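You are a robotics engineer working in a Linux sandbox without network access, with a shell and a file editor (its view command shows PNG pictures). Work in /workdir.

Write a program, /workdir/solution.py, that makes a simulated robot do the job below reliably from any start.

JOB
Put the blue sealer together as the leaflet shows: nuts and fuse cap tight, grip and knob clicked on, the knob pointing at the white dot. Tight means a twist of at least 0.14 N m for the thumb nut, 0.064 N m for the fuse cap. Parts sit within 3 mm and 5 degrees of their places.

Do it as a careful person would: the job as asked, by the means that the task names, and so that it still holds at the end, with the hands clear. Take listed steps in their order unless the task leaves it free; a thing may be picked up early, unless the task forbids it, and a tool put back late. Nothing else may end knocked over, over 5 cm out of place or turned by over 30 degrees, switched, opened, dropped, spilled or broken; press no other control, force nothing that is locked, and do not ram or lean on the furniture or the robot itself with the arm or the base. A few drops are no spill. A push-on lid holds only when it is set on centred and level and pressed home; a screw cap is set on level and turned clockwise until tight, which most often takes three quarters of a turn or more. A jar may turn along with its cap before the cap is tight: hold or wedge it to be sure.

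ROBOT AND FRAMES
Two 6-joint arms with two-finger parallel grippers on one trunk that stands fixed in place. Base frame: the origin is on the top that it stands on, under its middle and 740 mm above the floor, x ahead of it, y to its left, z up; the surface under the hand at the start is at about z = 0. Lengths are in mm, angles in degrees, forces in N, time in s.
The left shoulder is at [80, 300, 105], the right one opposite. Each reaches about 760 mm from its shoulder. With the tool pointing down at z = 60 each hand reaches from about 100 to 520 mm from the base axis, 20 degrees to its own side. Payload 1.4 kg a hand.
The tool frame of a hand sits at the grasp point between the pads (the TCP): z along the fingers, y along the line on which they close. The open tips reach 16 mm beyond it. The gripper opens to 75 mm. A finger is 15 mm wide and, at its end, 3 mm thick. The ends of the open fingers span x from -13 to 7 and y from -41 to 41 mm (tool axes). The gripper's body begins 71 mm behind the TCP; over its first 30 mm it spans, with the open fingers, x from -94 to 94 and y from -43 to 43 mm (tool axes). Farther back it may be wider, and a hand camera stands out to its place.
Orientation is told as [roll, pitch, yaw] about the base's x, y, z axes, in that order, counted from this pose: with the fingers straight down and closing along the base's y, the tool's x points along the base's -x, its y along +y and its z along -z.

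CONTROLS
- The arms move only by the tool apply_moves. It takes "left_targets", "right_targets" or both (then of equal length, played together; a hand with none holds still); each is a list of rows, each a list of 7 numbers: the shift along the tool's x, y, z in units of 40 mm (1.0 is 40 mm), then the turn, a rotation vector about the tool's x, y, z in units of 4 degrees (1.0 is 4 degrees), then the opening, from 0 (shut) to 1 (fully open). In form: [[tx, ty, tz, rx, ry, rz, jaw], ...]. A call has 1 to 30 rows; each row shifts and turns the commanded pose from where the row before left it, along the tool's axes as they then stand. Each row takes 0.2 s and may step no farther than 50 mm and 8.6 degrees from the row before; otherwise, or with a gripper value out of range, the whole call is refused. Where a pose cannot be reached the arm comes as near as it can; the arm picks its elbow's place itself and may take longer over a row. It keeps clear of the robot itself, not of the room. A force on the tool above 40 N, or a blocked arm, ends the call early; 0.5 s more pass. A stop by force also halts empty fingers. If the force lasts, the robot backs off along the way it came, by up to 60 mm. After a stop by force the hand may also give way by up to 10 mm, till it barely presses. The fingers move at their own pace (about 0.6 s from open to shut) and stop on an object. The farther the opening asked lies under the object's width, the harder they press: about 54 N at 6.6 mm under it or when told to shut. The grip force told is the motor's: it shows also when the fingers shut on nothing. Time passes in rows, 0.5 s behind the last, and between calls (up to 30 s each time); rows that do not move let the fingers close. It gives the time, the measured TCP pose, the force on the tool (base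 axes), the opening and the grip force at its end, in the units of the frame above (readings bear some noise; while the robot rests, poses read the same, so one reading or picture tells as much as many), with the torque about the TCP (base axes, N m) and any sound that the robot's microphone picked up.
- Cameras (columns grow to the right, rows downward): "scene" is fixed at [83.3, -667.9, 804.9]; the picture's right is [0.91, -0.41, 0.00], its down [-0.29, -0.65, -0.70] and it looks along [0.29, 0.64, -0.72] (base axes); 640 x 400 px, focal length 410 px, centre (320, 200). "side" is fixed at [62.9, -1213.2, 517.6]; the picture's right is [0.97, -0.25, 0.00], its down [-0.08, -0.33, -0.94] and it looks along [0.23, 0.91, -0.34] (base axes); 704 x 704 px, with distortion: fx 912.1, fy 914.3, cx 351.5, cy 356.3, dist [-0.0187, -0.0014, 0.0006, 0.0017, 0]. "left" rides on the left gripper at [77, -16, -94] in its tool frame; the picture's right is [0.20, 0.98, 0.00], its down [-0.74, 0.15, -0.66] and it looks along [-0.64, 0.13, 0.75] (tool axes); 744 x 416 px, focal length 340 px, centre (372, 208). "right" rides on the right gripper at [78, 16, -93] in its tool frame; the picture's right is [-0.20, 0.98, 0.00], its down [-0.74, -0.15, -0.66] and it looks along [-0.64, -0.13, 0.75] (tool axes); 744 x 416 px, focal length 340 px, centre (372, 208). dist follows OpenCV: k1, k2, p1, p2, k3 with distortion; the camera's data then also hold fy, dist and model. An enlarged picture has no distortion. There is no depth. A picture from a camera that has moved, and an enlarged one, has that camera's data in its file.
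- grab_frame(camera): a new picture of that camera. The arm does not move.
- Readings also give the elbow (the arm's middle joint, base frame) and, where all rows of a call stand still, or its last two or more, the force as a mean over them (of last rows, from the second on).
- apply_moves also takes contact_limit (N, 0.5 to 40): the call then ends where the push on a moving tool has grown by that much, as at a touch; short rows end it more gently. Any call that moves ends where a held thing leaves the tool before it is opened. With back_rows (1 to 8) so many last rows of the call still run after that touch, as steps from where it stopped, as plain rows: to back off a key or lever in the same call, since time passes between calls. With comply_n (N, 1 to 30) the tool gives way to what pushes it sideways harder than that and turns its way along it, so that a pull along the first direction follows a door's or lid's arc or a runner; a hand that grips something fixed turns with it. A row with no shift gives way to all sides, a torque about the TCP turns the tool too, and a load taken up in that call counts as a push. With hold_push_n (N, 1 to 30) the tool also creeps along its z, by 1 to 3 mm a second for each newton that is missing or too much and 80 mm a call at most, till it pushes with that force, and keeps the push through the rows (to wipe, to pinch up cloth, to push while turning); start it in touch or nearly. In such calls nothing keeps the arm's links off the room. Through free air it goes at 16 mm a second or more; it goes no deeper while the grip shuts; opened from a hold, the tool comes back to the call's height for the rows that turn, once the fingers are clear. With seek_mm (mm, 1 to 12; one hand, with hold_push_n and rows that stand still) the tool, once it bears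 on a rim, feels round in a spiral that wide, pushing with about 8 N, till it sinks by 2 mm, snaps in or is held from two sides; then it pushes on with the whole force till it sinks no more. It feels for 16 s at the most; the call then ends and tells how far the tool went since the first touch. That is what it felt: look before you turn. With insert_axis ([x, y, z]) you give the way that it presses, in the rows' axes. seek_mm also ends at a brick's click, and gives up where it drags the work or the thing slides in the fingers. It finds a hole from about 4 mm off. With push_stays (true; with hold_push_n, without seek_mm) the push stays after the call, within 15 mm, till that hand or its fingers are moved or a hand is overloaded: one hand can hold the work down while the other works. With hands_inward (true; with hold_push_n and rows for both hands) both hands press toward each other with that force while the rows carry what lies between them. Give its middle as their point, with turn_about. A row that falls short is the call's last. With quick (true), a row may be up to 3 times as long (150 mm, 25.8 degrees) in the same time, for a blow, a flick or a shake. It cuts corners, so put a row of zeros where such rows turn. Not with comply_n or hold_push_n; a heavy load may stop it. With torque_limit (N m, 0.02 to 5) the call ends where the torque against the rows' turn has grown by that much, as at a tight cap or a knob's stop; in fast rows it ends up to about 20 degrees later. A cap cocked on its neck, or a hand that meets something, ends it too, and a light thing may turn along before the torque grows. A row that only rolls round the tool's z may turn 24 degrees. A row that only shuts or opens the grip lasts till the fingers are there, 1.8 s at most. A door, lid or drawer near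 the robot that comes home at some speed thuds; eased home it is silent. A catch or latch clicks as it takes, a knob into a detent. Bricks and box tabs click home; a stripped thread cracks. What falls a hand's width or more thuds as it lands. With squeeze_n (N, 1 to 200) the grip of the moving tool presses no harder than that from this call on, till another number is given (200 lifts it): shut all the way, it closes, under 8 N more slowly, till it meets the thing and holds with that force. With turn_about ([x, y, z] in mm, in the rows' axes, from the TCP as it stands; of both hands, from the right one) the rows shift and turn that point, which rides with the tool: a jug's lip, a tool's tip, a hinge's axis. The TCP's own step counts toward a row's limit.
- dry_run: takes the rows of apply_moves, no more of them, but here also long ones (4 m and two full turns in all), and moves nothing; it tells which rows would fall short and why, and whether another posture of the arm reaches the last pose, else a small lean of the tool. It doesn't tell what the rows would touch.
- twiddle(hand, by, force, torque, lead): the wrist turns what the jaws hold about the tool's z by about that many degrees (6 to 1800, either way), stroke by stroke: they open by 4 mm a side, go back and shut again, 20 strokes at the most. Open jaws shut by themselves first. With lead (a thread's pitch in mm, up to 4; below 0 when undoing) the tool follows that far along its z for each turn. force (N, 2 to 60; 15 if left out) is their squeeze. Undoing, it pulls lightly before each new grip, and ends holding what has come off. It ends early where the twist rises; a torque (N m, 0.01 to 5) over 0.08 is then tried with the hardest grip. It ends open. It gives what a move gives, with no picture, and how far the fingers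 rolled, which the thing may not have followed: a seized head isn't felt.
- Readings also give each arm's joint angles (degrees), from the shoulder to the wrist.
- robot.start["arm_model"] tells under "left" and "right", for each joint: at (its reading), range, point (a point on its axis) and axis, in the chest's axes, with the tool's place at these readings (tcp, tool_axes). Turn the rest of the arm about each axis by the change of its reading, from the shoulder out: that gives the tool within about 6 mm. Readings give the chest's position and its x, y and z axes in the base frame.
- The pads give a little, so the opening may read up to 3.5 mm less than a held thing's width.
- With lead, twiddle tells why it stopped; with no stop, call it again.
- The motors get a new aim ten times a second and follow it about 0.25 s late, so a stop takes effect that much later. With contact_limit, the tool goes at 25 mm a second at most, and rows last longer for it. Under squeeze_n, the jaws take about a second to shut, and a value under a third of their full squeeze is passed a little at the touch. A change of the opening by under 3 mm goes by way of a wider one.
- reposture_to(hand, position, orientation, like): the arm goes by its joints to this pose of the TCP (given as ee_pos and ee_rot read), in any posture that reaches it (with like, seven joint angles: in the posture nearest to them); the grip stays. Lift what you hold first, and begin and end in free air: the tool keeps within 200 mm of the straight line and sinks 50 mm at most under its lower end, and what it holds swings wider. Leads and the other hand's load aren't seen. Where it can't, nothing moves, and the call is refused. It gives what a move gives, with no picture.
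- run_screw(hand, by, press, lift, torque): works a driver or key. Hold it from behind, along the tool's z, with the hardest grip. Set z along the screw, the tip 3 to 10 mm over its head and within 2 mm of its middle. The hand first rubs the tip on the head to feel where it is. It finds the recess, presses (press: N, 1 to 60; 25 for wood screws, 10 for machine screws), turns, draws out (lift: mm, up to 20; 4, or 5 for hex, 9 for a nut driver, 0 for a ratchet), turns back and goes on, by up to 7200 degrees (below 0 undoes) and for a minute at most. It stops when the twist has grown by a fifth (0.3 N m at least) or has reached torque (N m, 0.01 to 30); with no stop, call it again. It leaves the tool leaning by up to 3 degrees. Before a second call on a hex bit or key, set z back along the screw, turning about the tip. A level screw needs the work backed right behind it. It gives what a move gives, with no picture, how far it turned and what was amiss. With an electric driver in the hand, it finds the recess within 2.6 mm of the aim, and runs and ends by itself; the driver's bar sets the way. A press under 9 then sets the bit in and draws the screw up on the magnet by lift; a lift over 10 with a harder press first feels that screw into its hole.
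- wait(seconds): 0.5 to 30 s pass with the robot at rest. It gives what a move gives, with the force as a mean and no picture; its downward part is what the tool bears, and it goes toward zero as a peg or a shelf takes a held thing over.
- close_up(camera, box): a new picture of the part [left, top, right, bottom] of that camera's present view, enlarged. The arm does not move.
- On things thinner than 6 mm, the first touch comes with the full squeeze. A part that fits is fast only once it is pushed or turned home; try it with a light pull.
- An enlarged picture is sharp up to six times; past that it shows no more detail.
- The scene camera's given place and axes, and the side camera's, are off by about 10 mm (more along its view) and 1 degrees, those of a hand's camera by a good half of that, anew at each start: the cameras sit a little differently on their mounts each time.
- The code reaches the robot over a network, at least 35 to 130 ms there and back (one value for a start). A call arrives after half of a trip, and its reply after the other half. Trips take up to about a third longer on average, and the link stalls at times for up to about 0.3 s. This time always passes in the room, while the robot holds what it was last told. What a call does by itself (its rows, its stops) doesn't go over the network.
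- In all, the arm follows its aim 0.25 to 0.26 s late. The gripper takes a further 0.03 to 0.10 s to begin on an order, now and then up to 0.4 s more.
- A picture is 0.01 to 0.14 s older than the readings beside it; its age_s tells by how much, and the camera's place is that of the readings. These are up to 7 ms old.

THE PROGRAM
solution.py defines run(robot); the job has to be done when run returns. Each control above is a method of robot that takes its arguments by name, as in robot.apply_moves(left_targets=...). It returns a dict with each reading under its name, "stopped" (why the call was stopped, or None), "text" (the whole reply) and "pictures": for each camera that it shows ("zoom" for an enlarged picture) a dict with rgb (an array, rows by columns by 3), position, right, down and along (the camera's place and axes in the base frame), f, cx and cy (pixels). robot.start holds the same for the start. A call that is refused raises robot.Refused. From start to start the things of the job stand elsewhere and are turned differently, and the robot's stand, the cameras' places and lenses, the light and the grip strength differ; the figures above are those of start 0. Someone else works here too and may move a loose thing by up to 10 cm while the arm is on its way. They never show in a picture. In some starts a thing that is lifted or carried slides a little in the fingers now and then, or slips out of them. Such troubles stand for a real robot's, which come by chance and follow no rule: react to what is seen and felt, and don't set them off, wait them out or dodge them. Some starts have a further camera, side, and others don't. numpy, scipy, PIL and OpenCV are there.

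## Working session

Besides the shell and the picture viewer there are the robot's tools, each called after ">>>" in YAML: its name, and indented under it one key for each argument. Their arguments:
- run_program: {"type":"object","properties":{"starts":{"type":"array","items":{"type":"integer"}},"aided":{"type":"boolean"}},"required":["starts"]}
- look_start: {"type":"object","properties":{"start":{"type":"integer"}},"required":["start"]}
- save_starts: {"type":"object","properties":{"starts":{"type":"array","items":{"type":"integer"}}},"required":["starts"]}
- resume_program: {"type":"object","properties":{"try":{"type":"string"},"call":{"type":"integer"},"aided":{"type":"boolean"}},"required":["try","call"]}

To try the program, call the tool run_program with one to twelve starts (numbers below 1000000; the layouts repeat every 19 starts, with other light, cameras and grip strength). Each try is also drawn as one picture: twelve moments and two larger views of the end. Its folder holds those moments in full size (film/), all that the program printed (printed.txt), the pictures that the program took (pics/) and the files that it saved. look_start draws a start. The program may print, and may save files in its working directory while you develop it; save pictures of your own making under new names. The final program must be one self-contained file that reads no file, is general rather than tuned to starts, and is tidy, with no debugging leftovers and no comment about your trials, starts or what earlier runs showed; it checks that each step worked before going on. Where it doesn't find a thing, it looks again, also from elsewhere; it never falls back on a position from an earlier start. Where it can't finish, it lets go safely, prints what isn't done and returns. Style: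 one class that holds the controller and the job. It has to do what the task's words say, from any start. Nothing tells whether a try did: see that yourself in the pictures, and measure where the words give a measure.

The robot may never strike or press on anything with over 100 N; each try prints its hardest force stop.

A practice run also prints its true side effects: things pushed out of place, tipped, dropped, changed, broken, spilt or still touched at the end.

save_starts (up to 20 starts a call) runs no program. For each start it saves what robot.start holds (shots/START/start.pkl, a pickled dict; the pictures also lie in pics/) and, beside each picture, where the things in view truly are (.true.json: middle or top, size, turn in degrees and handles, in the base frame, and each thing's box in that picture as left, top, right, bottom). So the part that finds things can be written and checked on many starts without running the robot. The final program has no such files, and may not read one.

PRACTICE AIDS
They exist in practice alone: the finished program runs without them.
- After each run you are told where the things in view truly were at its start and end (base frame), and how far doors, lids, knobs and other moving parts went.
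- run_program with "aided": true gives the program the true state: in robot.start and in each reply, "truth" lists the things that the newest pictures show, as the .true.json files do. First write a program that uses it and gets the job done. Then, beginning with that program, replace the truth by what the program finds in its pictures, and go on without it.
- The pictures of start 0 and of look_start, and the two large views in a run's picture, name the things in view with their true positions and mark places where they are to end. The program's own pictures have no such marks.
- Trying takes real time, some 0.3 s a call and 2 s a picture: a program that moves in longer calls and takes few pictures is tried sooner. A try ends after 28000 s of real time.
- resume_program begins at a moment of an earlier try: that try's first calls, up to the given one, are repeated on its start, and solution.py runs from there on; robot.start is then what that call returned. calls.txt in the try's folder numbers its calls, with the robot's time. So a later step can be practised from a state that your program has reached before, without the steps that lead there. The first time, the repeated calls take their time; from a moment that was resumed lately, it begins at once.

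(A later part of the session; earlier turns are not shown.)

View /workdir/pics/s.png

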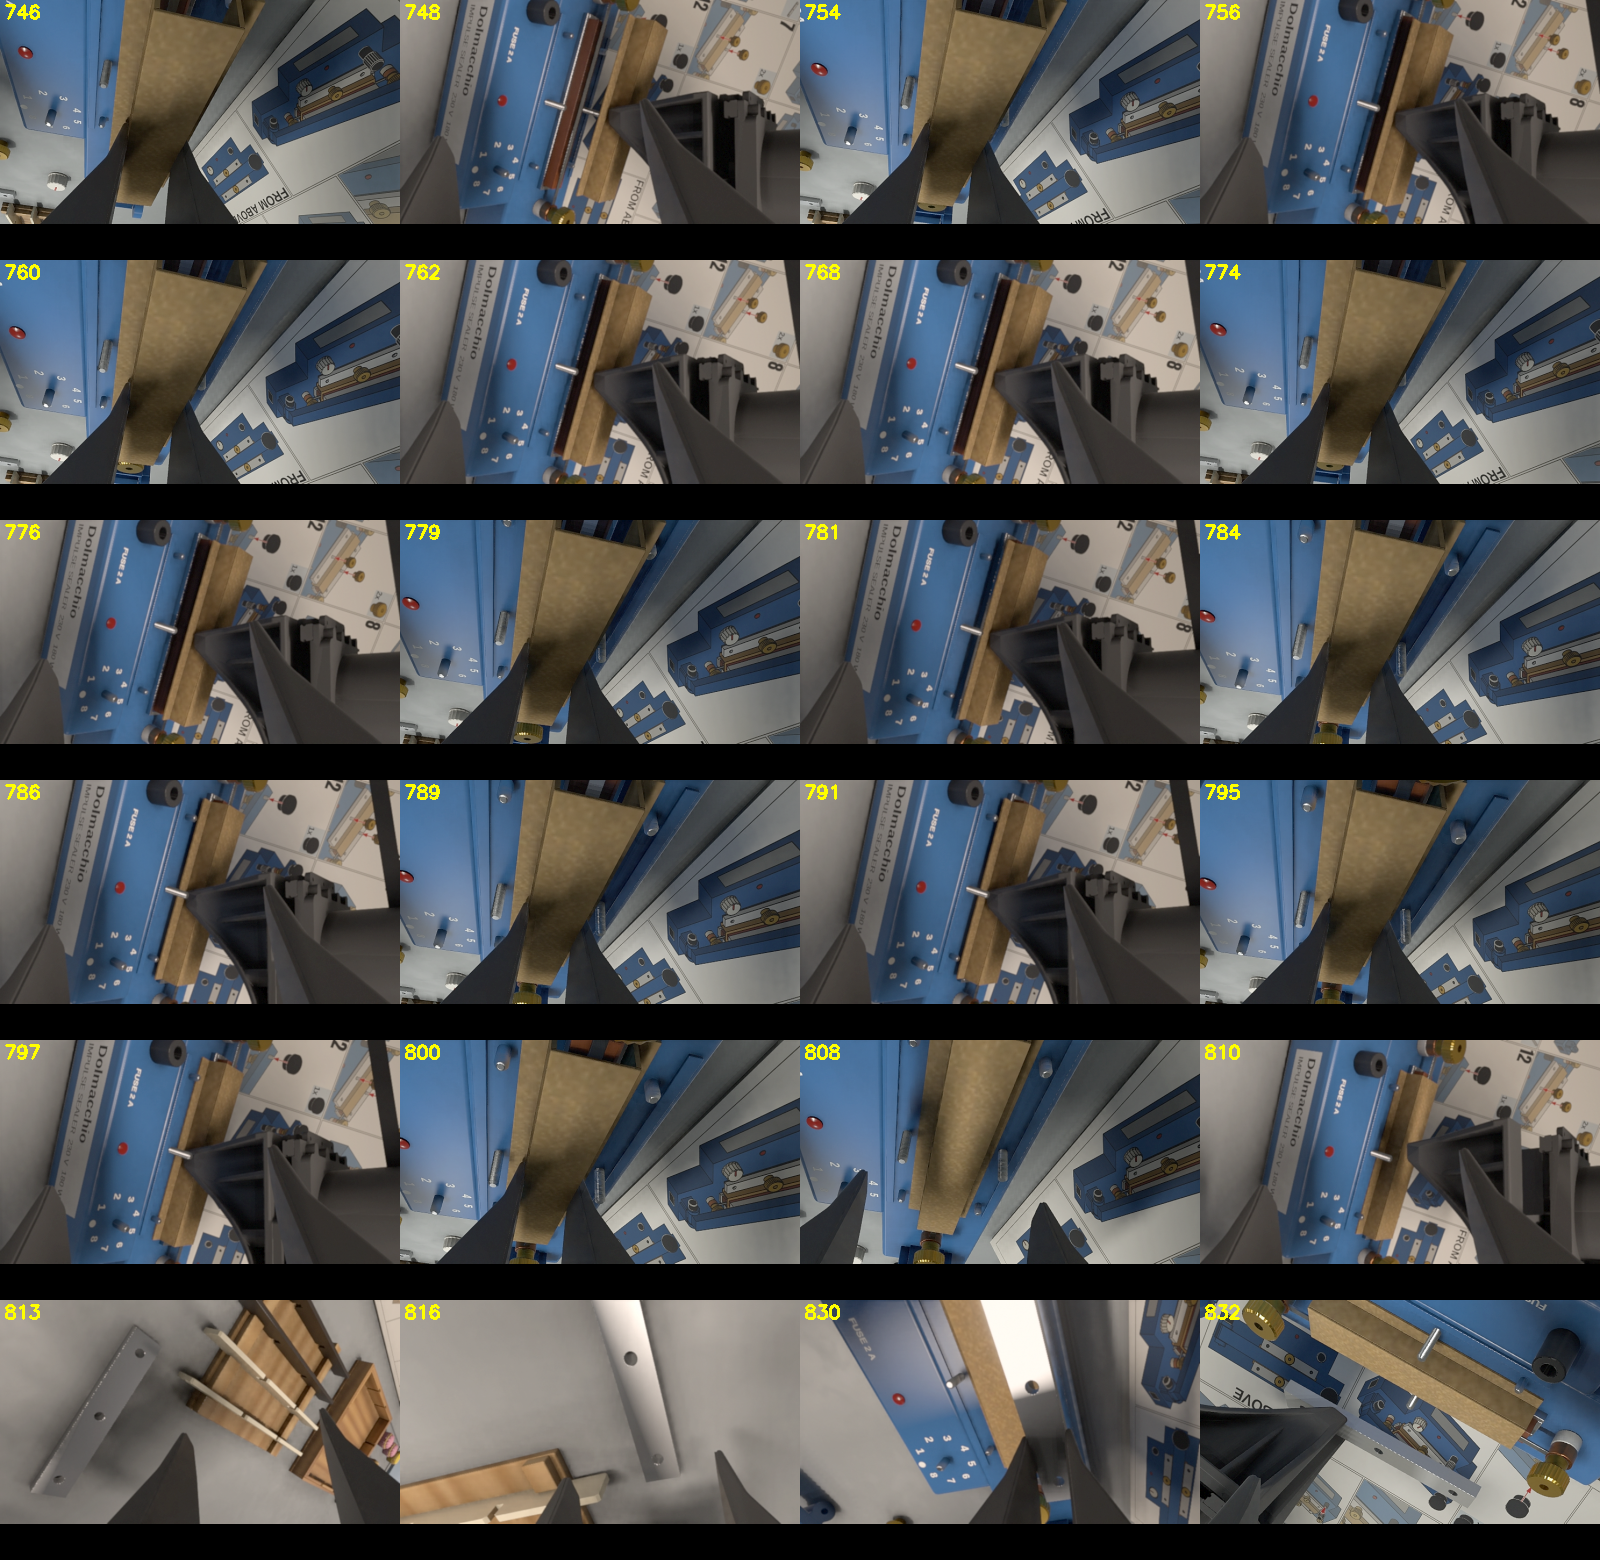

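```bash
cd /workdir; sed -n 1,110p src/e_find.py; ls runs/029_start101/pics | grep png | head -40 | tr '\n' ' '; ls runs/029_start101/pics | grep png | grep -E '^(7[4-9]|8[01])[0-9]_' | tr '\n' ' '; cat dev/lib.py | head -5; cat dev/mk.sh
```

```text
    # -------- finding things

    def screened(self, views, without=(), model=None):
        """The views, with all known things but some counted as blocking the sight."""
        things = [(bodies[bodies is BOARD:2], pose, 2.0) for bodies, pose in self.things(without) if bodies[0] is not (model or [None])[0]]
        return [altered(view, blockers=view.blockers + things) for view in views]

    def find_leaflet(self, views):
        found = []
        for y in (-100, 0, 100):
            foot = shift(self.base[0, 3] + 110, self.base[1, 3] + y)
            x, y, yaw = grid(spaced(96, 12), spaced(60, 12), spaced(9, 3)).T
            steps = step_between(foot @ LEANING, shift(x, y) @ foot @ turn(Z, yaw) @ LEANING)
            found.append(search(views, LEAFLET[:1], foot @ LEANING, steps, 6))
        pose, score = fit(views, LEAFLET[:1], max(found, key=lambda result: result[1])[0], (9, 9, 3, 0.2, 0.2, 3), 14)
        return pose if score > 0.45 else None

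    def find_wall(self, views):
        """How far to the left the table ends at the wall, or None."""
        first = self.base[1, 3] + 200
        flats = flattened(views, ((60, 660), (first, first + 400)), 0, 2)
        lines = -sum(edge_field(logs, TINTS["any"], 1) * share for logs, share in flats).real.mean(1)
        return first + 2 * np.argmax(lines > 0.9 * lines.max()) if lines.max() > 0.25 else None

    def spot(self, views, bodies, rest, period, area):
        """The poses and scores of what looks like a model that rests on the table, the best first."""
        radius = length(corners_of(bodies)[:, :2]).max()
        guesses = [guess for guess, _ in scan(views, bodies, rest, area, period, 6 if radius > 90 else 30)]
        if period == 360 and radius > 90:
            guesses += [guess @ turn(Z, 180) for guess in guesses]
        yaws = spaced(300 / radius * (radius > 30), 150 / radius)
        x, y, yaw = grid(spaced(7.5, 1.5), spaced(7.5, 1.5), yaws).T
        steps = step_between(rest, shift(x, y) @ turn(Z, yaw) @ rest)

        def mean(sightings):
            scores = sorted(score for score, _, _ in sightings)[-2:]
            return np.mean(scores) * (0.8 + 0.1 * len(scores)) if scores else 0

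        def sighting(view, guess):
            guess = pointed(view, guess) if bodies is KNOB.bodies and guess[Z, Z] > 0.9 else guess
            pose = fit([view], bodies, guess, (3, 3, 0.3, 0.3, 0.3, 4), 3, axes=SAME)[0]
            return likeness(view, bodies, pose), pose, view

        found = [[(*search([view], bodies, guess, steps, 1.1)[::-1], view) for view in best_views(views, bodies, guess, 3)] for guess in guesses]
        found = [[sighting(view, guess) for _, guess, view in sightings] for sightings in sorted(found, key=mean)[-12:] if sightings]
        return [(max(sightings, key=lambda seen: seen[0])[1], mean(sightings)) for sightings in sorted(found, key=mean)[::-1]]

    @property
    def board(self):
        return next((pose for bodies, pose in self.fixtures if bodies is BOARD), None)

    def work_area(self):
        return np.array([(15, self.limits[1, 0] - 20), (self.base[1, 3] - 480, self.limits[1, 1])])

    def doubts(self, kind, pose):
        """How often a close look has shown no such part at this place."""
        return sum(other is kind and length(apply(pose, kind.middle)[0] - place) < 15 for other, place in self.mistakes)

    def familiar(self, kind, pose):
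        """How much a place looked like a part even before anything was moved, though none was found there."""
        if any(other is kind and length(apply(pose, kind.middle)[0] - place) < 25 + kind.high[X] for other, place in self.first_places):
            return 0
        views = best_views(self.survey_views, kind.bodies, pose, 2)
        return max([0.25] + [self.refind(view, Part(kind, pose), [7])[1] for view in views]) - 0.25

    def fitted_at(self, kind, pose):
        """Whether a like part has been fitted at about this place."""
        middle = apply(inverse(self.base) @ pose, kind.middle)[0]
        return any(other is kind and length(middle - apply(goal, kind.middle)[0]) < 22 for other, goal in self.fitted())

    def vacant(self, kind, pose):
        """Whether a part could lie there. The element's middle, the fuse's foot and the cover's inside may be taken up."""
        probes = kind.balls[[0, -1] if kind is ELEMENT else [-1] if kind is FUSE else slice(None), :3] + 7 * UP * (kind is COVER)
        return self.gaps(apply(pose, probes), 0, floor=False).min() > (-2 if self.first_places else 2) and not self.fitted_at(kind, pose)

    def finds_of(self, views, kind, area, fallen=False, moved=False):
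        """What looks like a part that may have `fallen` onto other things, and that may be known to have `moved`."""
        seen, levels = self.screened(views), [(0, area)]
        if self.board is not None and (fallen or kind in (PIN, ELEMENT, FUSE)):
            levels.append((14 if kind is ELEMENT else 8, np.transpose(extent(BOARD, self.board))[:2]))
        if fallen:
            levels += [(level, np.transpose(extent(BASE, self.base))[:2] + [-margin, margin])
                       for level, margin in [(BASE_HEIGHT, 15), (BASE_HEIGHT + 14, 15)] + [(BASE_HEIGHT / 2, 70)] * kind.long]
        found = [result for rest in kind.rests[:None if fallen else 1] for level, where in levels
                 for result in self.spot(seen, kind.bodies, shift(z=level) @ rest, kind.period if abs(rest[Z, Z]) > 0.9 else 360, where)]

        def doubt(pose):
            next_door = np.interp(self.base[Y, 3] - pose[Y, 3], [415, 455], [0, 0.2])
            return 0.15 * min(self.doubts(kind, pose), 2) + next_door + (self.familiar(kind, pose) if moved else 0)

        return [Find(kind, pose, apply(pose, kind.middle)[0], score, doubt(pose), fallen, score > 0.85)
                for pose, score in found if score > 0.3 and self.vacant(kind, pose)]

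    def allot(self, finds, parts, least):
        """Gives some parts the most promising finds and tells which. The cap comes late, for the pin's head looks like it."""
        pairs = []
        for part in parts:
            part.pose, part.score = None, 0.0
        for find in sorted(finds, key=lambda find: 0.25 * (find.kind is CAP) - find.promise()):
            part = next((part for part in parts if part.kind is find.kind and part.pose is None), None)
            if part is not None and find.score > 0.3 and find.promise() > least and self.vacant(find.kind, find.pose):
                part.pose, part.score, part.fallen = find.pose, find.score, find.fallen
                pairs.append((part, find))
        return pairs

    def sift(self, finds, parts, least):
        """Gives some parts the best finds, after a close look at those that leave a doubt."""
        for _ in range(3 * len(parts)):
            fresh = [find for find in finds if find.checked or not any(other.settles(find) for other in finds)]
000_left.png 000_right.png 000_scene.png 000_side.png 004_left.png 005_zoom.png 010_right.png 011_zoom.png 014_left.png 017_left.png 020_left.png 022_left.png 026_right.png 029_right.png 031_right.png 034_right.png 038_left.png 040_left.png 044_right.png 047_right.png 049_right.png 051_right.png 054_right.png 056_right.png 060_left.png 063_left.png 065_left.png 067_left.png 071_zoom.png 073_zoom.png 076_zoom.png 078_zoom.png 080_zoom.png 083_zoom.png 085_zoom.png 088_zoom.png 091_zoom.png 093_zoom.png 096_zoom.png 099_zoom.png 745_left.png 746_zoom.png 747_right.png 748_zoom.png 753_left.png 754_zoom.png 755_right.png 756_zoom.png 759_left.png 760_zoom.png 761_right.png 762_zoom.png 765_left.png 766_zoom.png 767_right.png 768_zoom.png 773_left.png 774_zoom.png 775_right.png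 776_zoom.png 778_left.png 779_zoom.png 780_right.png 781_zoom.png 783_left.png 784_zoom.png 785_right.png 786_zoom.png 788_left.png 789_zoom.png 790_right.png 791_zoom.png 794_left.png 795_zoom.png 796_right.png 797_zoom.png 799_left.png 800_zoom.png 801_right.png 802_zoom.png 807_left.png 808_zoom.png 809_right.png 810_zoom.png 813_zoom.png 816_zoom.png """Puts the blue sealer together with two arms.

Every thing is modelled as a few convex bodies whose edges are fitted to the hand cameras' pictures.
The fingers calibrate the cameras' mounts and the sealer's base calibrates the arms. Each part is then
found, picked, measured in the hand, set in its place and checked, in the order of the leaflet.
cd /workdir/dev; cat harness.py "$@" > /tmp/x.py; python build.py /tmp/x.py; python -m py_compile /workdir/solution.py
```

```bash
cd /workdir; cat src/b_vision.py
```

```text
# ---------------------------------------------------------------- bodies and pictures

# What makes a material stand out from what lies round it: weights on the logarithms of red, green and blue.
TINTS = {"blue": (-1, 0, 1), "unblue": (1, 0, -1), "brass": (0.5, 0.5, -1), "tan": (0.5, 0.5, -1), "red": (1, -0.5, -0.5),
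         "black": (-0.4, -0.4, -0.2), "white": (0.6, 0.4, 0), "grey": (0, 0, 0), "any": (0, 0, 0), None: (0, 0, 0)}
# The materials' own colours: the logarithms of red and of blue over green.
HUES = {"blue": (-0.45, 0.43), "brass": (0.21, -0.92), "tan": (0.24, -0.42), "red": (0.48, -0.35), "black": (0, 0), "grey": (0, 0),
        "white": (0, 0)}
LOGS = np.log(np.arange(256, dtype=np.float32) + 8)


def solid(corners, tint=None, soft=0.0, creases=False, weight=1.0):
    """A convex body: the hull of its corners, grown by `soft`. Without a tint it only hides things."""
    corners = np.asarray(corners, float)
    hull = ConvexHull(corners)
    face, gone = np.nonzero(hull.neighbors > np.arange(len(hull.neighbors))[:, None])
    one, other = hull.equations[face, :3], hull.equations[hull.neighbors[face, gone], :3]
    a, b = (corners[hull.simplices[face, (gone + k) % 3]] for k in (1, 2))
    cuts = (length(b - a) // 8 + 1).astype(int) * ((one * other).sum(1) < 0.99999)
    edge = np.repeat(np.arange(len(cuts)), cuts)
    pieces = (b - a)[edge] / cuts[edge, None]
    starts = a[edge] + pieces * (np.arange(len(edge)) - (np.cumsum(cuts) - cuts)[edge])[:, None]
    low, high = corners.min(0) - soft, corners.max(0) + soft
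    return SimpleNamespace(corners=corners, tint=tint, soft=soft, creases=creases, weight=weight, middle=(low + high) / 2,
                           half=(high - low) / 2, planes=np.unique(hull.equations.round(5), axis=0) - [0, 0, 0, soft],
                           starts=starts, pieces=pieces, one=one[edge], other=other[edge])


def box(x, y, z, tint=None, soft=0.0, **more):
    return solid(grid(*[(min(span) + soft, max(span) - soft) for span in (x, y, z)]), tint, soft, **more)


def lathe(at, profile, tint=None, axis=Z, **more):
    """A round body about the line through `at`; the profile lists (radius, height)."""
    corners = [(r * np.cos(a), r * np.sin(a), h) for r, h in profile for a in np.arange(36) * np.pi / 18]
    return solid(np.roll(corners, axis - Z, axis=1) + at, tint, **more)


def rod(at, radius, low, high, tint=None, bevel=0.0, **more):
    return lathe(at, [(radius, low), (radius, high - bevel), (radius - bevel, high)], tint, **more)


def disc(at, radius, tint="any", **more):
    """A round mark, or the mouth of a hole."""
    return rod(at, radius, -0.02, 0.02, tint, **more)


def placed(bodies, pose, tinted=False):
    """The larger bodies of a model, moved to a pose; unless they are `tinted`, as mere obstacles."""
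    return [solid(apply(pose, body.corners), body.tint if tinted else None, body.soft, body.creases) for body in bodies if body.half.min() > 0.3]


def edges_of(body, eye, focal, spacing):
    """Points about `spacing` pixels apart on the edges seen from `eye`, their normals, and which are on the rim."""
    rays = body.starts - eye
    first, second = (body.one * rays).sum(1) < 0, (body.other * rays).sum(1) < 0
    rim = first != second
    keep = np.flatnonzero(rim | first & second & ((body.one * body.other).sum(1) < 0.5) & body.creases)
    across = np.cross(body.pieces[keep], unit(rays[keep]))
    pixels = length(across) * focal / length(rays[keep])
    total = np.r_[0, np.cumsum(pixels)]
    marks = np.arange(spacing / 2, total[-1], spacing)
    i = np.searchsorted(total, marks) - 1
    edge = keep[i]
    normals = unit(across[i])
    normals *= np.sign((normals * (body.one + body.other)[edge]).sum(1))[:, None]
    points = body.starts[edge] + body.pieces[edge] * ((marks - total[i]) / pixels[i])[:, None]
    return points + body.soft * normals * rim[edge, None], normals, rim[edge]


def hidden_by(body, eye, points, margin=0.0):
    far = length(points - eye)
    rays = (points - eye) / far[:, None]
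    middle = body.middle - eye
    hit = middle @ middle - (rays @ middle) ** 2 < (length(body.half) + 2 * margin) ** 2
    if hit.any():
        slope = rays[hit] @ body.planes[:, :3].T
        cut = (margin - body.planes[:, :3] @ eye - body.planes[:, 3]) / np.where(abs(slope) < 1e-9, 1e-9, slope)
        enter, leave = np.where(slope <= -1e-9, cut, 0).max(1), np.where(slope > -1e-9, cut, np.inf).min(1)
        hit[hit] = (enter < leave) & (enter < far[hit] - 0.4)
    return hit


def hue_of(logs):
    return logs[..., ::2] - logs[..., 1:2]


def make_view(picture, camera, blockers=(), grey=(0, 0)):
    """A picture with its camera's pose, the things (bodies, pose, margin) that may block the sight and the hue of grey in it."""
    rgb = np.asarray(picture["rgb"], np.uint8)
    return SimpleNamespace(rgb=rgb, focal=picture["f"], centre=np.array([picture["cx"], picture["cy"]]) - 0.5,
                           size=np.array(rgb.shape[1::-1]), camera=camera, blockers=list(blockers), grey=grey)


def fineness(view, pose):
    """How many pixels a millimetre spans at a pose."""
    return view.focal / length(place_of(view.camera) - place_of(pose))


def coarsened(view, pose):
    """The view, with no more than three pixels to a millimetre at a pose: the models are no finer than that."""
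    scale = min(1, 3 / fineness(view, pose))
    rgb = cv2.resize(view.rgb, None, fx=scale, fy=scale, interpolation=cv2.INTER_AREA)
    return altered(view, rgb=rgb, focal=view.focal * scale, centre=(view.centre + 0.5) * scale - 0.5, size=np.array(rgb.shape[1::-1]))


def altered(view, **changes):
    return SimpleNamespace(**{**vars(view), **changes})


def project(view, points):
    local = apply(inverse(view.camera), points)
    return local[..., :2] / np.maximum(local[..., 2:], 1e-3) * view.focal + view.centre


def in_sight(view, points):
    pixels = project(view, points)
    seen = ((pixels > 3) & (pixels < view.size - 4)).all(1)
    for bodies, pose, margin in view.blockers:
        back = inverse(pose)
        eye, local = place_of(back @ view.camera), apply(back, points)
        for body in bodies:
            seen[seen] = ~hidden_by(body, eye, local[seen], margin)
    return seen


def on_level(view, pixel, z):
    ray = view.camera[:3, :3] @ np.r_[(pixel - view.centre) / view.focal, 1]
    return place_of(view.camera) + ray * (z - view.camera[2, 3]) / min(ray[2], -0.05)


def sample(image, pixels):
    pixels = np.asarray(pixels, np.float32)
    return cv2.remap(np.float32(image), pixels[..., 0], pixels[..., 1], cv2.INTER_LINEAR, borderMode=cv2.BORDER_REPLICATE)


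def outline(view, bodies, pose, spacing=4.0):
    """The edges of a model that a view should show: not those that are hidden or lie against their own material."""
    eye = place_of(inverse(pose) @ view.camera)
    found = {i: edges_of(body, eye, view.focal, spacing) for i, body in enumerate(bodies) if body.tint}
    owner = np.concatenate([np.full(len(edges[0]), i) for i, edges in found.items()])
    points, normals, rim = (np.concatenate(x) for x in zip(*found.values()))
    seen, tints = in_sight(view, apply(pose, points)), np.array([TINTS[body.tint] for body in bodies])[owner] * rim[:, None]
    behind = eye + 3 * (points + 0.5 * normals - eye)
    for i, body in enumerate(bodies):
        test = seen & (owner != i)
        alike = (tints[test] @ TINTS[body.tint] > 0) & (tints[test] == TINTS[body.tint]).all(1)
        seen[test] = ~hidden_by(body, eye, np.where(alike[:, None], behind[test], points[test]))
    owner, points = owner[seen], points[seen]
    return SimpleNamespace(view=view, owner=owner, points=points, pixels=project(view, apply(pose, points)),
                           normals=unit(normals[seen] @ (inverse(view.camera) @ pose)[:2, :3].T),
                           weights=np.array([body.weight for body in bodies])[owner], tints=tints[seen], rim=rim[seen])


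def trace(edges, reach):
    """Adds to an outline the edges that its picture shows across it, up to `reach` pixels away."""
    steps = np.arange(-reach - 3, reach + 4)
    lines = edges.pixels[:, None] + steps[:, None] * edges.normals[:, None]
    beside = edges.normals[:, None, ::-1] * [1, -1]
    colour = sum(np.split(sample(edges.view.rgb, np.vstack([lines + k * beside for k in (-1.2, 0, 1.2)])), 3)) / 3
    slope = length(colour[:, 3:-1] - colour[:, 1:-3])
    before, peak, after = slope[:, :-2], slope[:, 1:-1], slope[:, 2:]
    contrast = (peak / (colour[:, 3:-3].mean(2) + 25)) ** 2
    tint = np.einsum("nlc,nc->nl", np.log(colour + 8), edges.tints)
    stands_out = np.where(edges.tints.any(1)[:, None], np.clip((tint[:, :-6] - tint[:, 6:]) / 0.2, 0, 1), 1)
    edges.strength = ((peak > before) & (peak >= after)) * stands_out * contrast / (contrast + 0.12 ** 2)
    edges.offsets = steps[3:-3] + np.clip((before - after) / np.minimum(2 * (before + after - 2 * peak), -1e-6), -0.5, 0.5)
    return edges


def match(edges, pose, blur, growth=0.0):
    """How far each point lies from its edge (pixels), with the rim grown a little, how surely, and how that changes with the pose."""
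    local = inverse(edges.view.camera) @ pose
    points = apply(local, edges.points)
    flat = points[:, :2] / points[:, 2:]
    moved = ((flat * edges.view.focal + edges.view.centre - edges.pixels) * edges.normals).sum(1) + growth * edges.rim
    gaps = edges.offsets - moved[:, None]
    odds = edges.strength * np.exp(-0.5 * (gaps / blur) ** 2)
    total = odds.sum(1)
    push = np.c_[edges.normals, -(flat * edges.normals).sum(1)] * edges.view.focal / points[:, 2:] @ local[:3, :3]
    return (odds * gaps).sum(1) / (total + 1e-9), 1.2 * total / (total + 0.2), np.c_[push, np.radians(np.cross(edges.points, push))]


def fit(views, bodies, guess, slack, reach=6.0, start=None, axes=None):
    """Fits a model's edges to pictures. `slack` is how far the guess may be off along and about its axes (or those
    of `axes`) and `reach` how many pixels to search. Gives the pose and the share of its edges that were met."""
    pose, growth = guess if start is None else start, np.zeros(len(views))
    spin = np.kron(np.eye(2), guess[:3, :3].T @ (guess if axes is None else axes)[:3, :3])
    # Each picture may show the rim a little larger or smaller than the model has it, which tells nothing of the distance.
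    stiffness = block_diag(spin / np.square(slack) @ spin.T, *[(0.3 * fineness(view, guess)) ** -2 for view in views])
    for stage in np.geomspace(reach, 2.5, 2 + int(np.log2(reach / 2.5))):
        outlines = enumerate(outline(view, bodies, pose) for view in views)
        outlines = {i: trace(edges, int(1.5 * stage + 1)) for i, edges in outlines if len(edges.points)}
        if not outlines:
            return guess, 0.0
        weights = np.concatenate([edges.weights for edges in outlines.values()])
        rims = np.vstack([np.outer(edges.rim, np.eye(len(views))[i]) for i, edges in outlines.items()])
        for blur in np.geomspace(stage / 1.5, stage / 3, 6):
            gap, sure, change = map(np.concatenate, zip(*(match(edges, pose, blur, growth[i]) for i, edges in outlines.items())))
            trust, change = sure * weights / (2 * blur) ** 2, np.c_[change, rims]
            pull = change.T @ (trust * gap) - stiffness @ np.r_[step_between(guess, pose), growth]
            step = np.linalg.solve(change.T * trust @ change + stiffness, pull)
            pose, growth = pose @ nudge(step[:6]), growth + step[6:]
    return pose, float(sure @ weights / max(weights.sum(), 60))


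def edge_field(logs, tint, blur):
    """Which way a tint falls off at each pixel, as complex numbers up to 1; without a tint, with doubled angles."""
    level = cv2.GaussianBlur(logs @ np.float32(tint) if any(tint) else logs, (0, 0), blur)
    right, down = (cv2.Sobel(level, -1, k, 1 - k, scale=-(blur + 0.5) / 8) for k in (1, 0))
    if any(tint):
        size = np.sqrt(right ** 2 + down ** 2 + 0.08 ** 2)
        return cv2.merge([right / size, down / size]).view(np.complex64)[..., 0]
    xx, yy, xy = (product @ np.float32([0.3, 0.4, 0.3]) for product in (right * right, down * down, right * down))
    size = xx + yy + 0.04 ** 2
    return cv2.merge([(xx - yy) / size, 2 * xy / size]).view(np.complex64)[..., 0]


def scores_of(views, bodies, pose, steps, blur, fewest=12, facing=None):
    """How well the pictures bear out a model's edges (up to 1) at each of the poses that some steps lead to.
    Edges may be made to count only as far as they are `facing` along a direction of the model."""
    poses, scores, total = pose @ nudge(steps), np.zeros(len(steps)), 0
    for view in views:
        edges, frames = outline(view, bodies, pose, 1.5 + 2 * blur), np.float32(inverse(view.camera) @ poses)
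        if not len(edges.points):
            continue
        if facing is not None:
            edges.weights *= (unit(project(view, apply(pose, edges.points + facing)) - edges.pixels) * edges.normals).sum(1) ** 2
        total += edges.weights.sum()
        x, y, z = (frames[:, row] @ np.float32(np.c_[edges.points, np.ones(len(edges.points))]).T for row in range(3))
        u, v = ((p / z * view.focal + float(middle + 1.5)).clip(0, int(size) + 1).astype(np.int32)
                for p, middle, size in zip((x, y), view.centre, view.size))
        left, top = (max(0, p.min() - 3 - int(3 * blur)) for p in (u, v))
        logs = LOGS[view.rgb[top:v.max() + 3 + int(3 * blur), left:u.max() + 3 + int(3 * blur)]]
        cells = (v - top) * (logs.shape[1] + 2) + u - left
        for tint in np.unique(edges.tints, axis=0):
            some = (edges.tints == tint).all(1)
            normals = (edges.normals[some] @ [1, -1j]) ** (1 if any(tint) else 2) * edges.weights[some]
            scores += (np.pad(edge_field(logs, tint, blur), 1).take(cells[:, some]) @ np.complex64(normals)).real
    return scores / max(total, fewest)


def search(views, bodies, pose, steps, *more):
    """The best of the poses that some steps lead to, and its score."""
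    scores = scores_of(views, bodies, pose, steps, *more)
    return pose @ nudge(steps[scores.argmax()]), scores.max()


def agreement(view, bodies, pose, blur):
    return search([view], bodies, pose, np.zeros((1, 6)), blur)[1]


def steps_round(pose, view, across, depth=(0,), tilt=(0,), yaw=(0,), along=None):
    """Trial steps from a pose: along and across the thing, up and down the line of sight, and turns."""
    steps = grid(across if along is None else along, across, depth, tilt, tilt, yaw)
    steps[:, :3] = steps[:, :3] * [1, 1, 0] + steps[:, 2:3] * unit(place_of(inverse(pose) @ view.camera))
    return steps


def spaced(limit, step):
    return np.arange(-(limit // step), limit // step + 1) * float(step)


def flattened(views, area, level, scale):
    """The pictures laid flat at a level (logarithms of their colours), each with its share in every cell."""
    xs, ys = (np.arange(*span, scale) for span in area)
    coarse = grid(ys[2::5], xs[2::5], [level])[:, [1, 0, 2]]
    cells = np.array([(scale, 0, xs[0]), (0, scale, ys[0]), (0, 0, level), (0, 0, 1)])
    flats, worths = [], []
    for view in views:
        sight = place_of(view.camera) - coarse
        worth = (in_sight(view, coarse) * unit(sight)[:, 2].clip(0) ** 3 * (300 / length(sight)) ** 2).reshape(len(ys[2::5]), -1)
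        if worth.any():
            lens = np.array([(view.focal, 0, view.centre[0], 0), (0, view.focal, view.centre[1], 0), (0, 0, 1, 0)])
            flats.append(cv2.warpPerspective(LOGS[view.rgb], lens @ inverse(view.camera) @ cells, (len(xs), len(ys)),
                                             flags=cv2.WARP_INVERSE_MAP | cv2.INTER_LINEAR, borderMode=cv2.BORDER_REPLICATE))
            worths.append(cv2.resize(cv2.erode(np.float32(worth), np.ones((2, 2))), (len(xs), len(ys))))
    total = sum(worths) + 0.01
    return [(flat, worth / total) for flat, worth in zip(flats, worths)]


def scan(views, bodies, rest, area, period, count):
    """The likeliest places on the table for a model that lies as `rest` says, with their scores.
    The pictures are laid flat at the height of its outline, which is then tried at every place and turn."""
    above = SimpleNamespace(camera=shift(0, 0, 3000) @ turn(X, 180), focal=3000, centre=np.array([500, 500]),
                            size=np.array([1000, 1000]), blockers=[])
    edges = outline(above, bodies, rest, 2)
    points = apply(rest, edges.points)
    level, radius = np.median(points[:, 2]), length(points[:, :2]).max()
    scale = max(1.5, radius / 32)
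    near = abs(points[:, 2] - level) < 12
    spots, normals = points[near, :2] @ [1, 1j] / scale, edges.normals[near] @ [1, -1j]
    tints, weights = edges.tints[near], edges.weights[near] / edges.weights[near].sum()
    flats = flattened(views, area, level, scale)
    if not flats:
        return []
    size, half = flats[0][1].shape, int(radius / scale) + 2
    shape = [fft.next_fast_len(side + half) for side in size]
    spectra = {tuple(tint): fft.fft2(sum(edge_field(logs, tint, 0.9) * share for logs, share in flats), shape)
               for tint in np.unique(tints, axis=0)}
    best, yaws = np.zeros(size), np.zeros(size)
    for yaw in np.arange(0, max(period, 1), np.degrees(2 * scale / radius)):
        spin, product = np.exp(1j * np.radians(yaw)), 0
        for tint, spectrum in spectra.items():
            some = (tints == tint).all(1)
            at, stamp = (spots[some] * spin).round(), np.zeros(shape, np.complex64)
            np.add.at(stamp, (at.imag.astype(int), at.real.astype(int)), weights[some] * (normals[some] * spin) ** (1 if any(tint) else 2))
            product = product + spectrum * fft.fft2(stamp).conj()
        score = fft.ifft2(product).real[:size[0], :size[1]]
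        best, yaws = np.maximum(best, score), np.where(score > best, yaw, yaws)
    peaks = np.argwhere((best == cv2.dilate(best, np.ones((half // 2 + 5,) * 2))) & (best > 0.1))
    peaks = sorted(map(tuple, peaks), key=lambda peak: -best[peak])[:count]
    return [(shift(area[0][0] + column * scale, area[1][0] + row * scale) @ turn(Z, yaws[row, column]) @ rest, best[row, column])
            for row, column in peaks]


def corners_of(bodies, inward=0.0):
    return np.vstack([body.middle + (body.half - inward).clip(0) * grid([-1, 1], [-1, 1], [-1, 1]) for body in bodies])


def distance_to(bodies, points):
    """How far points lie outside the boxes round some bodies."""
    beyond = [abs(points - body.middle) - body.half for body in bodies]
    return np.min([length(each.clip(0)) + each.max(-1).clip(None, 0) for each in beyond], 0)


def marks_of(bodies):
    """A few points that stand for a model: its middle, its ends or its corners, by its size."""
    corners = np.vstack([body.corners for body in bodies if body.tint])
    low, high = corners.min(0), corners.max(0)
    return grid(*[(a, b) if b - a > 60 else [(a + b) / 2] for a, b in zip(low, high)])


def best_views(views, bodies, pose, count):
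    """The views that show most of a model, from near and from above."""
    points = apply(pose, corners_of(bodies[:3], 3))
    points = np.vstack([points, (points + points.mean(0)) / 2])
    sights = np.array([place_of(view.camera) - points.mean(0) for view in views])
    worth = np.array([in_sight(view, points).mean() ** 3 * view.focal for view in views]) * unit(sights)[:, 2] / length(sights).clip(200)
    return [views[i] for i in np.argsort(-worth)[:count] if worth[i] > max(0.1, 0.3 * worth.max())]


def likeness(view, bodies, pose):
    """How well a picture shows a model at a pose: by its edges, its main colour and how much of it is in sight."""
    pixel, edges = fineness(view, pose), outline(view, bodies, pose)
    main = next(body for body in bodies if body.tint in HUES)
    rim = edges.rim & np.array([body.tint == main.tint for body in bodies])[edges.owner]
    coloured = 0.5
    if rim.any():
        inside, outside = (np.log(sample(view.rgb, (edges.pixels + mm * pixel * edges.normals)[None, rim])[0] + 8) for mm in (-2.5, 6))
        coloured = np.interp(np.median(length(hue_of(inside) - view.grey - HUES[main.tint])), [0.25, 0.5], [1, 0.4])
        if main.tint == "black":
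            coloured *= np.interp(np.median((inside - outside) @ TINTS["black"]), [0.12, 0.3], [0.4, 1])
    whole = outline(altered(view, blockers=[], centre=view.centre + 1000, size=view.size + 2000), bodies, pose)
    shown = min(1, edges.weights.sum() / (0.7 * whole.weights.sum() + 1e-9))
    return agreement(view, bodies, pose, max(0.7, 0.45 * pixel)) * coloured * shown
```

```bash
cd /workdir; sed -n 400,560p src/d_job.py; grep -n "def survey" -A42 src/e_find.py; cat dev/harness.py dev/x11.py
```

```text
        ranked = ranked[self.clearance(hand, joints[ranked], self.jaw[hand], self.load_balls(hand), aloof=30) > 18][:80 if across else 10]
        if not len(ranked):
            raise Setback("there is no place to look from")
        arms = self.blockers(hand, self.tool(hand), self.jaw[hand])[2:] + [(*thing, 0) for thing in self.things(self.parts)]
        for i in ranked:
            lens.camera = cameras[i]
            lens.blockers = arms + [(LINK_BODIES[1], links(self.roots[hand], joints[i])[1], 0)]
            quality[i] *= in_sight(lens, points + UP)
        best = max(ranked, key=lambda i: quality[i] @ worth * liking[i])
        return joints[best], quality[best]

    # -------- calibration

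    def calibrate_mount(self, hand):
        """Finds where a hand's camera sits from the way it sees the fingers."""
        fingers = hand_bodies(self.opening(hand))
        tips = [(x, y, z) for x, z in ((0, 28), (0, -25)) for y in (-52, 52)]
        views = [self.look(hand), self.look(hand, apply(self.tool(hand), tips))]
        for view in views:
            view.camera, view.blockers = self.mount[hand], []
        shifts = grid(*[np.arange(-18, 18.1, 1.5)] * 3, [0], [0], [0])
        tool, score = fit(views, fingers, SAME, (6, 6, 6, 0.35, 0.35, 0.35), 10, search(views[:1], fingers, SAME, shifts, 2.5)[0])
        if score < 0.4:
            raise Setback("the fingers were not made out")
        self.mount[hand] = inverse(tool) @ self.mount[hand]

    def locate_base(self, view):
        """The base's pose in a picture, wherever it stands, or None."""
        slack = (40, 40, 40, 6, 6, 6)

        def merit(pose):
            return likeness(view, self.sealer, pose) * (abs(pose[2, 3] - BASE_HEIGHT) < 45 and pose[2, 2] > 0.98)

        if self.base is not None:
            pose = fit([view], self.sealer, self.base, slack, 8)[0]
            if merit(pose) > 0.5:
                return pose
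        blueness = LOGS[cv2.blur(view.rgb, (7, 7))] @ TINTS["blue"]
        blue = cv2.morphologyEx(np.uint8(blueness - np.median(blueness) > 0.5), cv2.MORPH_CLOSE, np.ones((11, 11)))
        thickness = cv2.distanceTransform(blue, cv2.DIST_L2, 3)
        middle = on_level(view, np.array(np.unravel_index(thickness.argmax(), thickness.shape)[::-1]), 35)
        pixel = view.focal / length(middle - place_of(view.camera))
        guesses = shift(*middle[:2], BASE_HEIGHT) @ turn(Z, np.arange(0, 360, 7.5)) @ shift(-15, 30)
        coarse = [search([view], BASE[:2], guess, steps_round(guess, view, spaced(64, 8), spaced(30, 30), along=spaced(104, 8)), 5 * pixel, 60)
                  for guess in guesses]
        found = []
        for guess, _ in sorted(coarse, key=lambda result: -result[1])[:6]:
            for bodies, size in ((BASE[:2], 4), (self.sealer, 3), (self.sealer, 1.5)):
                steps = steps_round(guess, view, spaced(2 * size, size), spaced(6 * size, 3 * size), spaced(size, size), spaced(size, size / 2))
                guess = search([view], bodies, guess, steps, 0.8 * size * pixel)[0]
            found.append(fit([view], self.sealer, guess, slack, 10)[0])
        pose = max(found, key=merit)
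        self.note("base", merit(pose))
        return pose if merit(pose) > 0.45 else None

    def calibrate_arms(self, poses, sightings, views):
        """Finds the errors of the arms, and the poses of things on the table, that explain the sightings best.
        A sighting is a view, the number of a thing, some points of it and the pose in which the camera saw it."""
        spread = np.r_[1, 1, 1, 3, 2, 3, 0.5, 0.3, 0.5, 0.35, 0.35, 0.35, 15, 6, 4, 0.7, 0.7, 0.01]
        hands, reads, things, marks, seen = map(np.array, zip(*[
            (view.hand, view.read, thing, mark, apply(pose, mark)[0]) for view, thing, points, pose in sightings for mark in points]))
        first = {hand: joints_for(ROOTS[hand], read_tool(self.robot.start, hand)) for hand in SIDES}

        def adopt(values):
            for hand, (offsets, mount, root) in zip(SIDES, (values[:36].reshape(2, 18) * spread).reshape(2, 3, 6)):
                self.offsets[hand], self.mount[hand] = offsets, nudge(mount) @ self.first_mount[hand]
                self.roots[hand] = ROOTS[hand] @ nudge(root)
            x, y, yaw = values[36:].reshape(-1, 3).T * 50
            return shift(*(place_of(poses) + np.c_[x, y, 0 * x]).T) @ turn(Z, yaw) @ shift(*-place_of(poses).T) @ poses

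        def misfit(values):
            points, misfits = apply(adopt(values)[things], marks[:, None]), [values]
            for hand in SIDES:
                mine = hands == hand
                tools = tool_at(self.roots[hand], np.vstack([first[hand], reads[mine]]) + self.offsets[hand])
                expected = apply(inverse(tools[1:] @ self.mount[hand]), points[mine])[:, 0]
                misfits += [(place_of(tools[0]) - self.robot.start[hand + "_ee_pos"]) / 4,
                            ((unit(expected) - unit(seen[mine])) * length(seen[mine])[:, None]).ravel()]
            return np.concatenate(misfits)

        solution = least_squares(misfit, np.zeros(36 + 3 * len(poses)), loss="soft_l1", f_scale=2, max_nfev=25)
        poses = adopt(solution.x)
        self.note("misfit", len(sightings), np.sqrt(np.mean(solution.fun[len(solution.x):] ** 2)), np.median(abs(solution.fun[len(solution.x):])))
        for view in views:
            tool = tool_at(self.roots[view.hand], view.read + self.offsets[view.hand])
            view.camera, view.blockers[0] = tool @ self.mount[view.hand], (hand_bodies(FULL_OPENING), tool, 1.5)
        return poses

    def calibrate(self):
        """Finds the base and looks at it from several postures of each arm."""
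        for hand in SIDES:
            self.play(hand, [shift(z=25) @ self.aim[hand]])
            self.park(hand)
            self.calibrate_mount(hand)
        self.first_mount, sightings, views = dict(self.mount), [], self.survey_views
        table = grid(np.arange(250, 500, 40), np.arange(-300, 420, 40), [BASE_HEIGHT])
        unseen = np.ones(len(table))
        for hand in SIDES:
            tried = []
            while sum(view.hand == hand for view, *_ in sightings) < 4:
                if len(tried) > 12:
                    raise Setback("the base was not found")
                if self.base is None:
                    joints, quality = self.vantage(hand, table, (300, 450), unseen)
                    unseen *= 1 - 0.7 * quality
                else:
                    joints, _ = self.vantage(hand, apply(self.base, BASE_TOP), (180, 400), unlike=tried)
                tried.append(joints)
                self.go(hand, joints)
                views.append(self.look(hand))
                pose = self.locate_base(views[-1])
                if pose is not None:
                    sightings.append((views[-1], 0, marks_of(BASE), inverse(views[-1].camera) @ pose))
                    self.base, = self.calibrate_arms(levelled(pose, BASE_HEIGHT)[None], sightings, views)
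            self.park(hand)

    def relocate_base(self):
        """Looks for the base anew, for it may have been moved."""
        hand = self.nearest(place_of(self.base))
        self.park(OTHER[hand])
        self.go(hand, self.vantage(hand, apply(self.base, BASE_TOP), (280, 420))[0])
        pose = self.locate_base(self.look(hand))
        if pose is None:
            raise Setback("the base was not found")
        self.base, self.base_lost = levelled(pose, BASE_HEIGHT), False

    def recalibrate(self, views):
        """Calibrates the arms anew, with all things that have been found as landmarks."""
        parts = [part for part in self.parts if part.pose is not None and part.kind.name not in (PIN.name, FUSE.name)]
        things = [(BASE, self.base), *self.fixtures, *((part.kind.bodies, part.pose) for part in parts)]
        sightings = []
        for number, ((bodies, pose), part) in enumerate(zip(things, [None] * (len(things) - len(parts)) + parts)):
            slack = (10, 10, 10, 2, 2, 2) if part is None else (5, 5, 1, 0.3, 0.3, 2)
            for view in best_views(self.screened(views, [part], bodies), bodies, pose, 16 if part is None else 5):
                guess = search([view], bodies, pose, steps_round(pose, view, spaced(9, 1.5)), 1.3)[0]
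                guess = fit([view], bodies, guess, slack, 5)[0]
                if likeness(view, bodies, guess) > 0.5:
                    sightings.append((view, number, marks_of(bodies), inverse(view.camera) @ guess))
        self.base, *poses = self.calibrate_arms(np.array([pose for _, pose in things]), sightings, views)
        self.fixtures = [(bodies, poses.pop(0)) for bodies, _ in self.fixtures]
        for part in parts:
            part.pose = poses.pop(0)
165:    def survey(self):
166-        """Finds what stands in the room, and the parts. The fuse stands in a socket of the board."""
167-        views, finds, loose = self.survey_views, [], [part for part in self.parts if part.kind is not FUSE]
168-        self.allot([], loose, 0)
169-        self.find_room(views)
170-        self.limits[0, Z] = 40
171-        for count in (0, 2, 2):
172-            unsure = {part.kind.name: part.kind for part in loose if part.score < 0.6}
173-            if not unsure:
174-                break
175-            self.allot([], loose, 0)
176-            self.sweep(views, self.work_area(), count)
177-            for kind in unsure.values():
178-                finds += self.finds_of(views, kind, self.work_area())
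179-            self.sift(finds, loose, 0.45)
180-            self.recalibrate(views)
181-        if self.board is not None:
182-            next(part for part in self.parts if part.kind is FUSE).pose = self.board @ shift(-60, -30, 8)
183-        self.limits[0, Z] = 0
184-        self.first_places = [(part.kind, part.middle()) for part in self.parts if part.pose is not None]
185-
186-    def refind(self, view, part, reaches):
187-        """The pose of a part that lies near where it was, and how well the picture shows it. While that is poor,
188-        the search goes on with the next of its `reaches`."""
189-        kind, best = part.kind, (part.pose, -np.inf)
190-        view, = self.screened([view], [part])
191-        pixel = fineness(view, part.pose)
192-        for reach in reaches:
193-            pose = part.pose
194-            for size in (reach / 6, reach / 18):
195-                shifts, turns = grid(spaced(6.1 * size, size), spaced(6.1 * size, size), [0]), np.outer(spaced(4.1 * size * kind.long, size), UP)
196-                pose = jostled([view], kind, pose, 0.6 * size * pixel, shifts, turns)[0]
197-            pose = pointed(view, pose) if kind is KNOB and pose[Z, Z] > 0.9 else pose
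198-            pose = fit([view], kind.bodies, pose, (3, 3, 0.3, 0.4, 0.4, 4), max(4, 1.2 * pixel), axes=SAME)[0]
199-            score = likeness(view, kind.bodies, pose)
200-            best = (pose, score) if score > best[1] + 0.15 else best
201-            if best[1] > 0.65:
202-                break
203-        return best
204-
205-    def look_closely(self, part, hand, first=True):
206-        """The pose of a part and how well a close look shows it. If it has fallen, it is also seen from aside,
207-        and it has to lie on something, not in it."""
import pickle, time, traceback
np.set_printoptions(precision=1, suppress=True, linewidth=170)
class Tap:
    def __init__(s, robot): s.robot = robot; s.start = robot.start; s.Refused = robot.Refused; s.n = 0; s.log = []; s.spent = {}
    def __getattr__(s, name):
        def f(**k):
            t = time.time(); r = getattr(s.robot, name)(**k); s.n += 1
            s.spent[name] = s.spent.get(name, 0) + time.time() - t
            s.log.append((name, k, {a: b for a, b in r.items() if a not in ('pictures',)}))
            return r
        return f
def packed(v):
    w = SimpleNamespace(**vars(v))
    if w.rgb.ndim == 3: w.rgb = cv2.imencode('.jpg', v.rgb, [cv2.IMWRITE_JPEG_QUALITY, 96, cv2.IMWRITE_JPEG_SAMPLING_FACTOR, cv2.IMWRITE_JPEG_SAMPLING_FACTOR_444])[1]
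    return w
class Dev(SealerAssembly):
    views = []; notes = []
    def look(s, *a, **k):
        v = super().look(*a, **k); s.views.append(v); v.n = s.robot.n
        if len(s.views) > 9 and not any(s.views[-9] is w for w in s.survey_views): s.views[-9] = packed(s.views[-9])
        return v
    def note(s, *w):
        s.notes.append((s.robot.n, s.reply['time'], *w))
        if w[0] == 'setback' and not w[1].startswith('Setback'): print(traceback.format_exc(-2)[-420:])
    def dump(s):
        out = [packed(v) for v in s.views]
        pickle.dump(dict(notes=s.notes, fixtures=s.fixtures, limits=s.limits, parts=[(p.kind.name, p.pose) for p in s.parts], views=out, log=s.robot.log, offsets=s.offsets, roots=s.roots, mount=s.mount, base=s.base, start={k: v for k, v in s.robot.start.items()}), open('dev.pkl', 'wb'))
SHARED = {k.name: k for k, _ in STEPS} | dict(BOARD=BOARD, LEAFLET=LEAFLET)
class Pk(pickle.Pickler):
    def persistent_id(s, o): return next((n for n, k in SHARED.items() if k is o), None)
class Un(pickle.Unpickler):
    def persistent_load(s, n): return SHARED[n]
def checkpoint(s, **more):
    d = {k: v for k, v in vars(s).items() if k not in ('robot', 'survey_views', 'parts', 'load')}
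    d['parts'] = [vars(p) for p in s.parts]; d['load'] = {h: None if p is None else s.parts.index(p) for h, p in s.load.items()}
    d['reply'] = {k: v for k, v in s.reply.items() if k != 'pictures'}
    Pk(open(f'state{s.robot.n}.pkl', 'wb')).dump((d, {**s.robot.start, 'pictures': {h: s.robot.start['pictures'][h] for h in SIDES}}, more, s.robot.n)); s.note('checkpoint', s.robot.n)
def restore(robot):
    import glob
    for f in sorted(glob.glob('/workdir/runs/*/state*.pkl'))[::-1]:
        d, start, more, n = Un(open(f, 'rb')).load()
        if all(abs(np.subtract(d['reply'][h + '_ee_pos'], robot.start[h + '_ee_pos'])).max() < 6 for h in SIDES) and abs(d['reply']['time'] - robot.start['time']) < 20: break
    else: raise SystemError('no state')
    tap = Tap(robot); tap.start = start; tap.n = n; s = Dev(tap); vars(s).update(d); s.parts = [Part(**p) for p in d['parts']]
    s.load = {h: None if i is None else s.parts[i] for h, i in d['load'].items()}; s.more = more; s.reply = robot.start; return s
def run(robot):
    s = restore(robot) if robot.start['time'] > 1 else Dev(Tap(robot)); t = time.time()
    try: experiment(s)
    except Exception: traceback.print_exc()
    print('sim', round(s.reply['time']), 'cpu', round(time.process_time()), 'real', round(time.time() - t), {k: round(v) for k, v in s.robot.spent.items()}, 'calls', s.robot.n)
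    s.dump()
def cached(s):
    import glob
    for f in sorted(glob.glob('/workdir/dev/cache/*.pkl')):
        D = pickle.load(open(f, 'rb'))
        if D['key'] == list(s.robot.start['left_ee_pos']) + list(s.robot.start['right_ee_pos']): break
    else:
        s.number = -1; s.calibrate(); s.survey(); return
    s.number = int(f.split('/')[-1][:-4])
    for hand in SIDES: s.play(hand, [shift(z=25) @ s.aim[hand]]); s.park(hand)
    s.offsets, s.mount, s.roots, s.base, s.limits = D['offsets'], D['mount'], D['roots'], D['base'], D['limits']; s.limits[0, 2] = 0
    s.fixtures = [({2: LEAFLET, 6: BOARD}[n], p) for n, p in D['fixtures']]; s.first_mount = dict(s.mount)
    for p, (n, pose) in zip(s.parts, D['parts']): p.pose = pose
    s.first_places = [(p.kind, p.middle()) for p in s.parts if p.pose is not None]; s.sweep(s.survey_views, s.work_area(), 3)
def experiment(s):
    install = s.install
    def f(kind, goal):
        t = s.reply['time']
        install(kind, goal); s.note('done', kind.name, True); s.times.append(f"{kind.name.split()[-1]}{s.reply['time'] - t:.0f}")
    s.install, s.times = f, []
    look = s.look
    def g(*a, **k):
        if s.reply['time'] > 4200: raise Enough
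        return look(*a, **k)
    s.look = g
    try: s.assemble()
    except Enough: print('ENOUGH')
class Enough(BaseException): pass
```

>>> save_starts:
  starts: [96,97,100,101,103,104,105,106,107,108,110,112]

```text
shots/96: start.pkl, pics/000_scene.true.json, pics/000_right.true.json, pics/000_left.true.json, pics/000_side.true.json
shots/97: start.pkl, pics/000_scene.true.json, pics/000_right.true.json, pics/000_left.true.json, pics/000_side.true.json
shots/100: start.pkl, pics/000_scene.true.json, pics/000_right.true.json, pics/000_left.true.json, pics/000_side.true.json
shots/101: start.pkl, pics/000_scene.true.json, pics/000_right.true.json, pics/000_left.true.json, pics/000_side.true.json
shots/103: start.pkl, pics/000_scene.true.json, pics/000_right.true.json, pics/000_left.true.json, pics/000_side.true.json
shots/104: start.pkl, pics/000_scene.true.json, pics/000_right.true.json, pics/000_left.true.json, pics/000_side.true.json
shots/105: start.pkl, pics/000_scene.true.json, pics/000_right.true.json, pics/000_left.true.json, pics/000_side.true.json
shots/106: start.pkl, pics/000_scene.true.json, pics/000_right.true.json, pics/000_left.true.json, pics/000_side.true.json
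shots/107: start.pkl, pics/000_scene.true.json, pics/000_right.true.json, pics/000_left.true.json, pics/000_side.true.json
shots/108: start.pkl, pics/000_scene.true.json, pics/000_right.true.json, pics/000_left.true.json, pics/000_side.true.json
shots/110: start.pkl, pics/000_scene.true.json, pics/000_right.true.json, pics/000_left.true.json, pics/000_side.true.json
shots/112: start.pkl, pics/000_scene.true.json, pics/000_right.true.json, pics/000_left.true.json, pics/000_side.true.json
```

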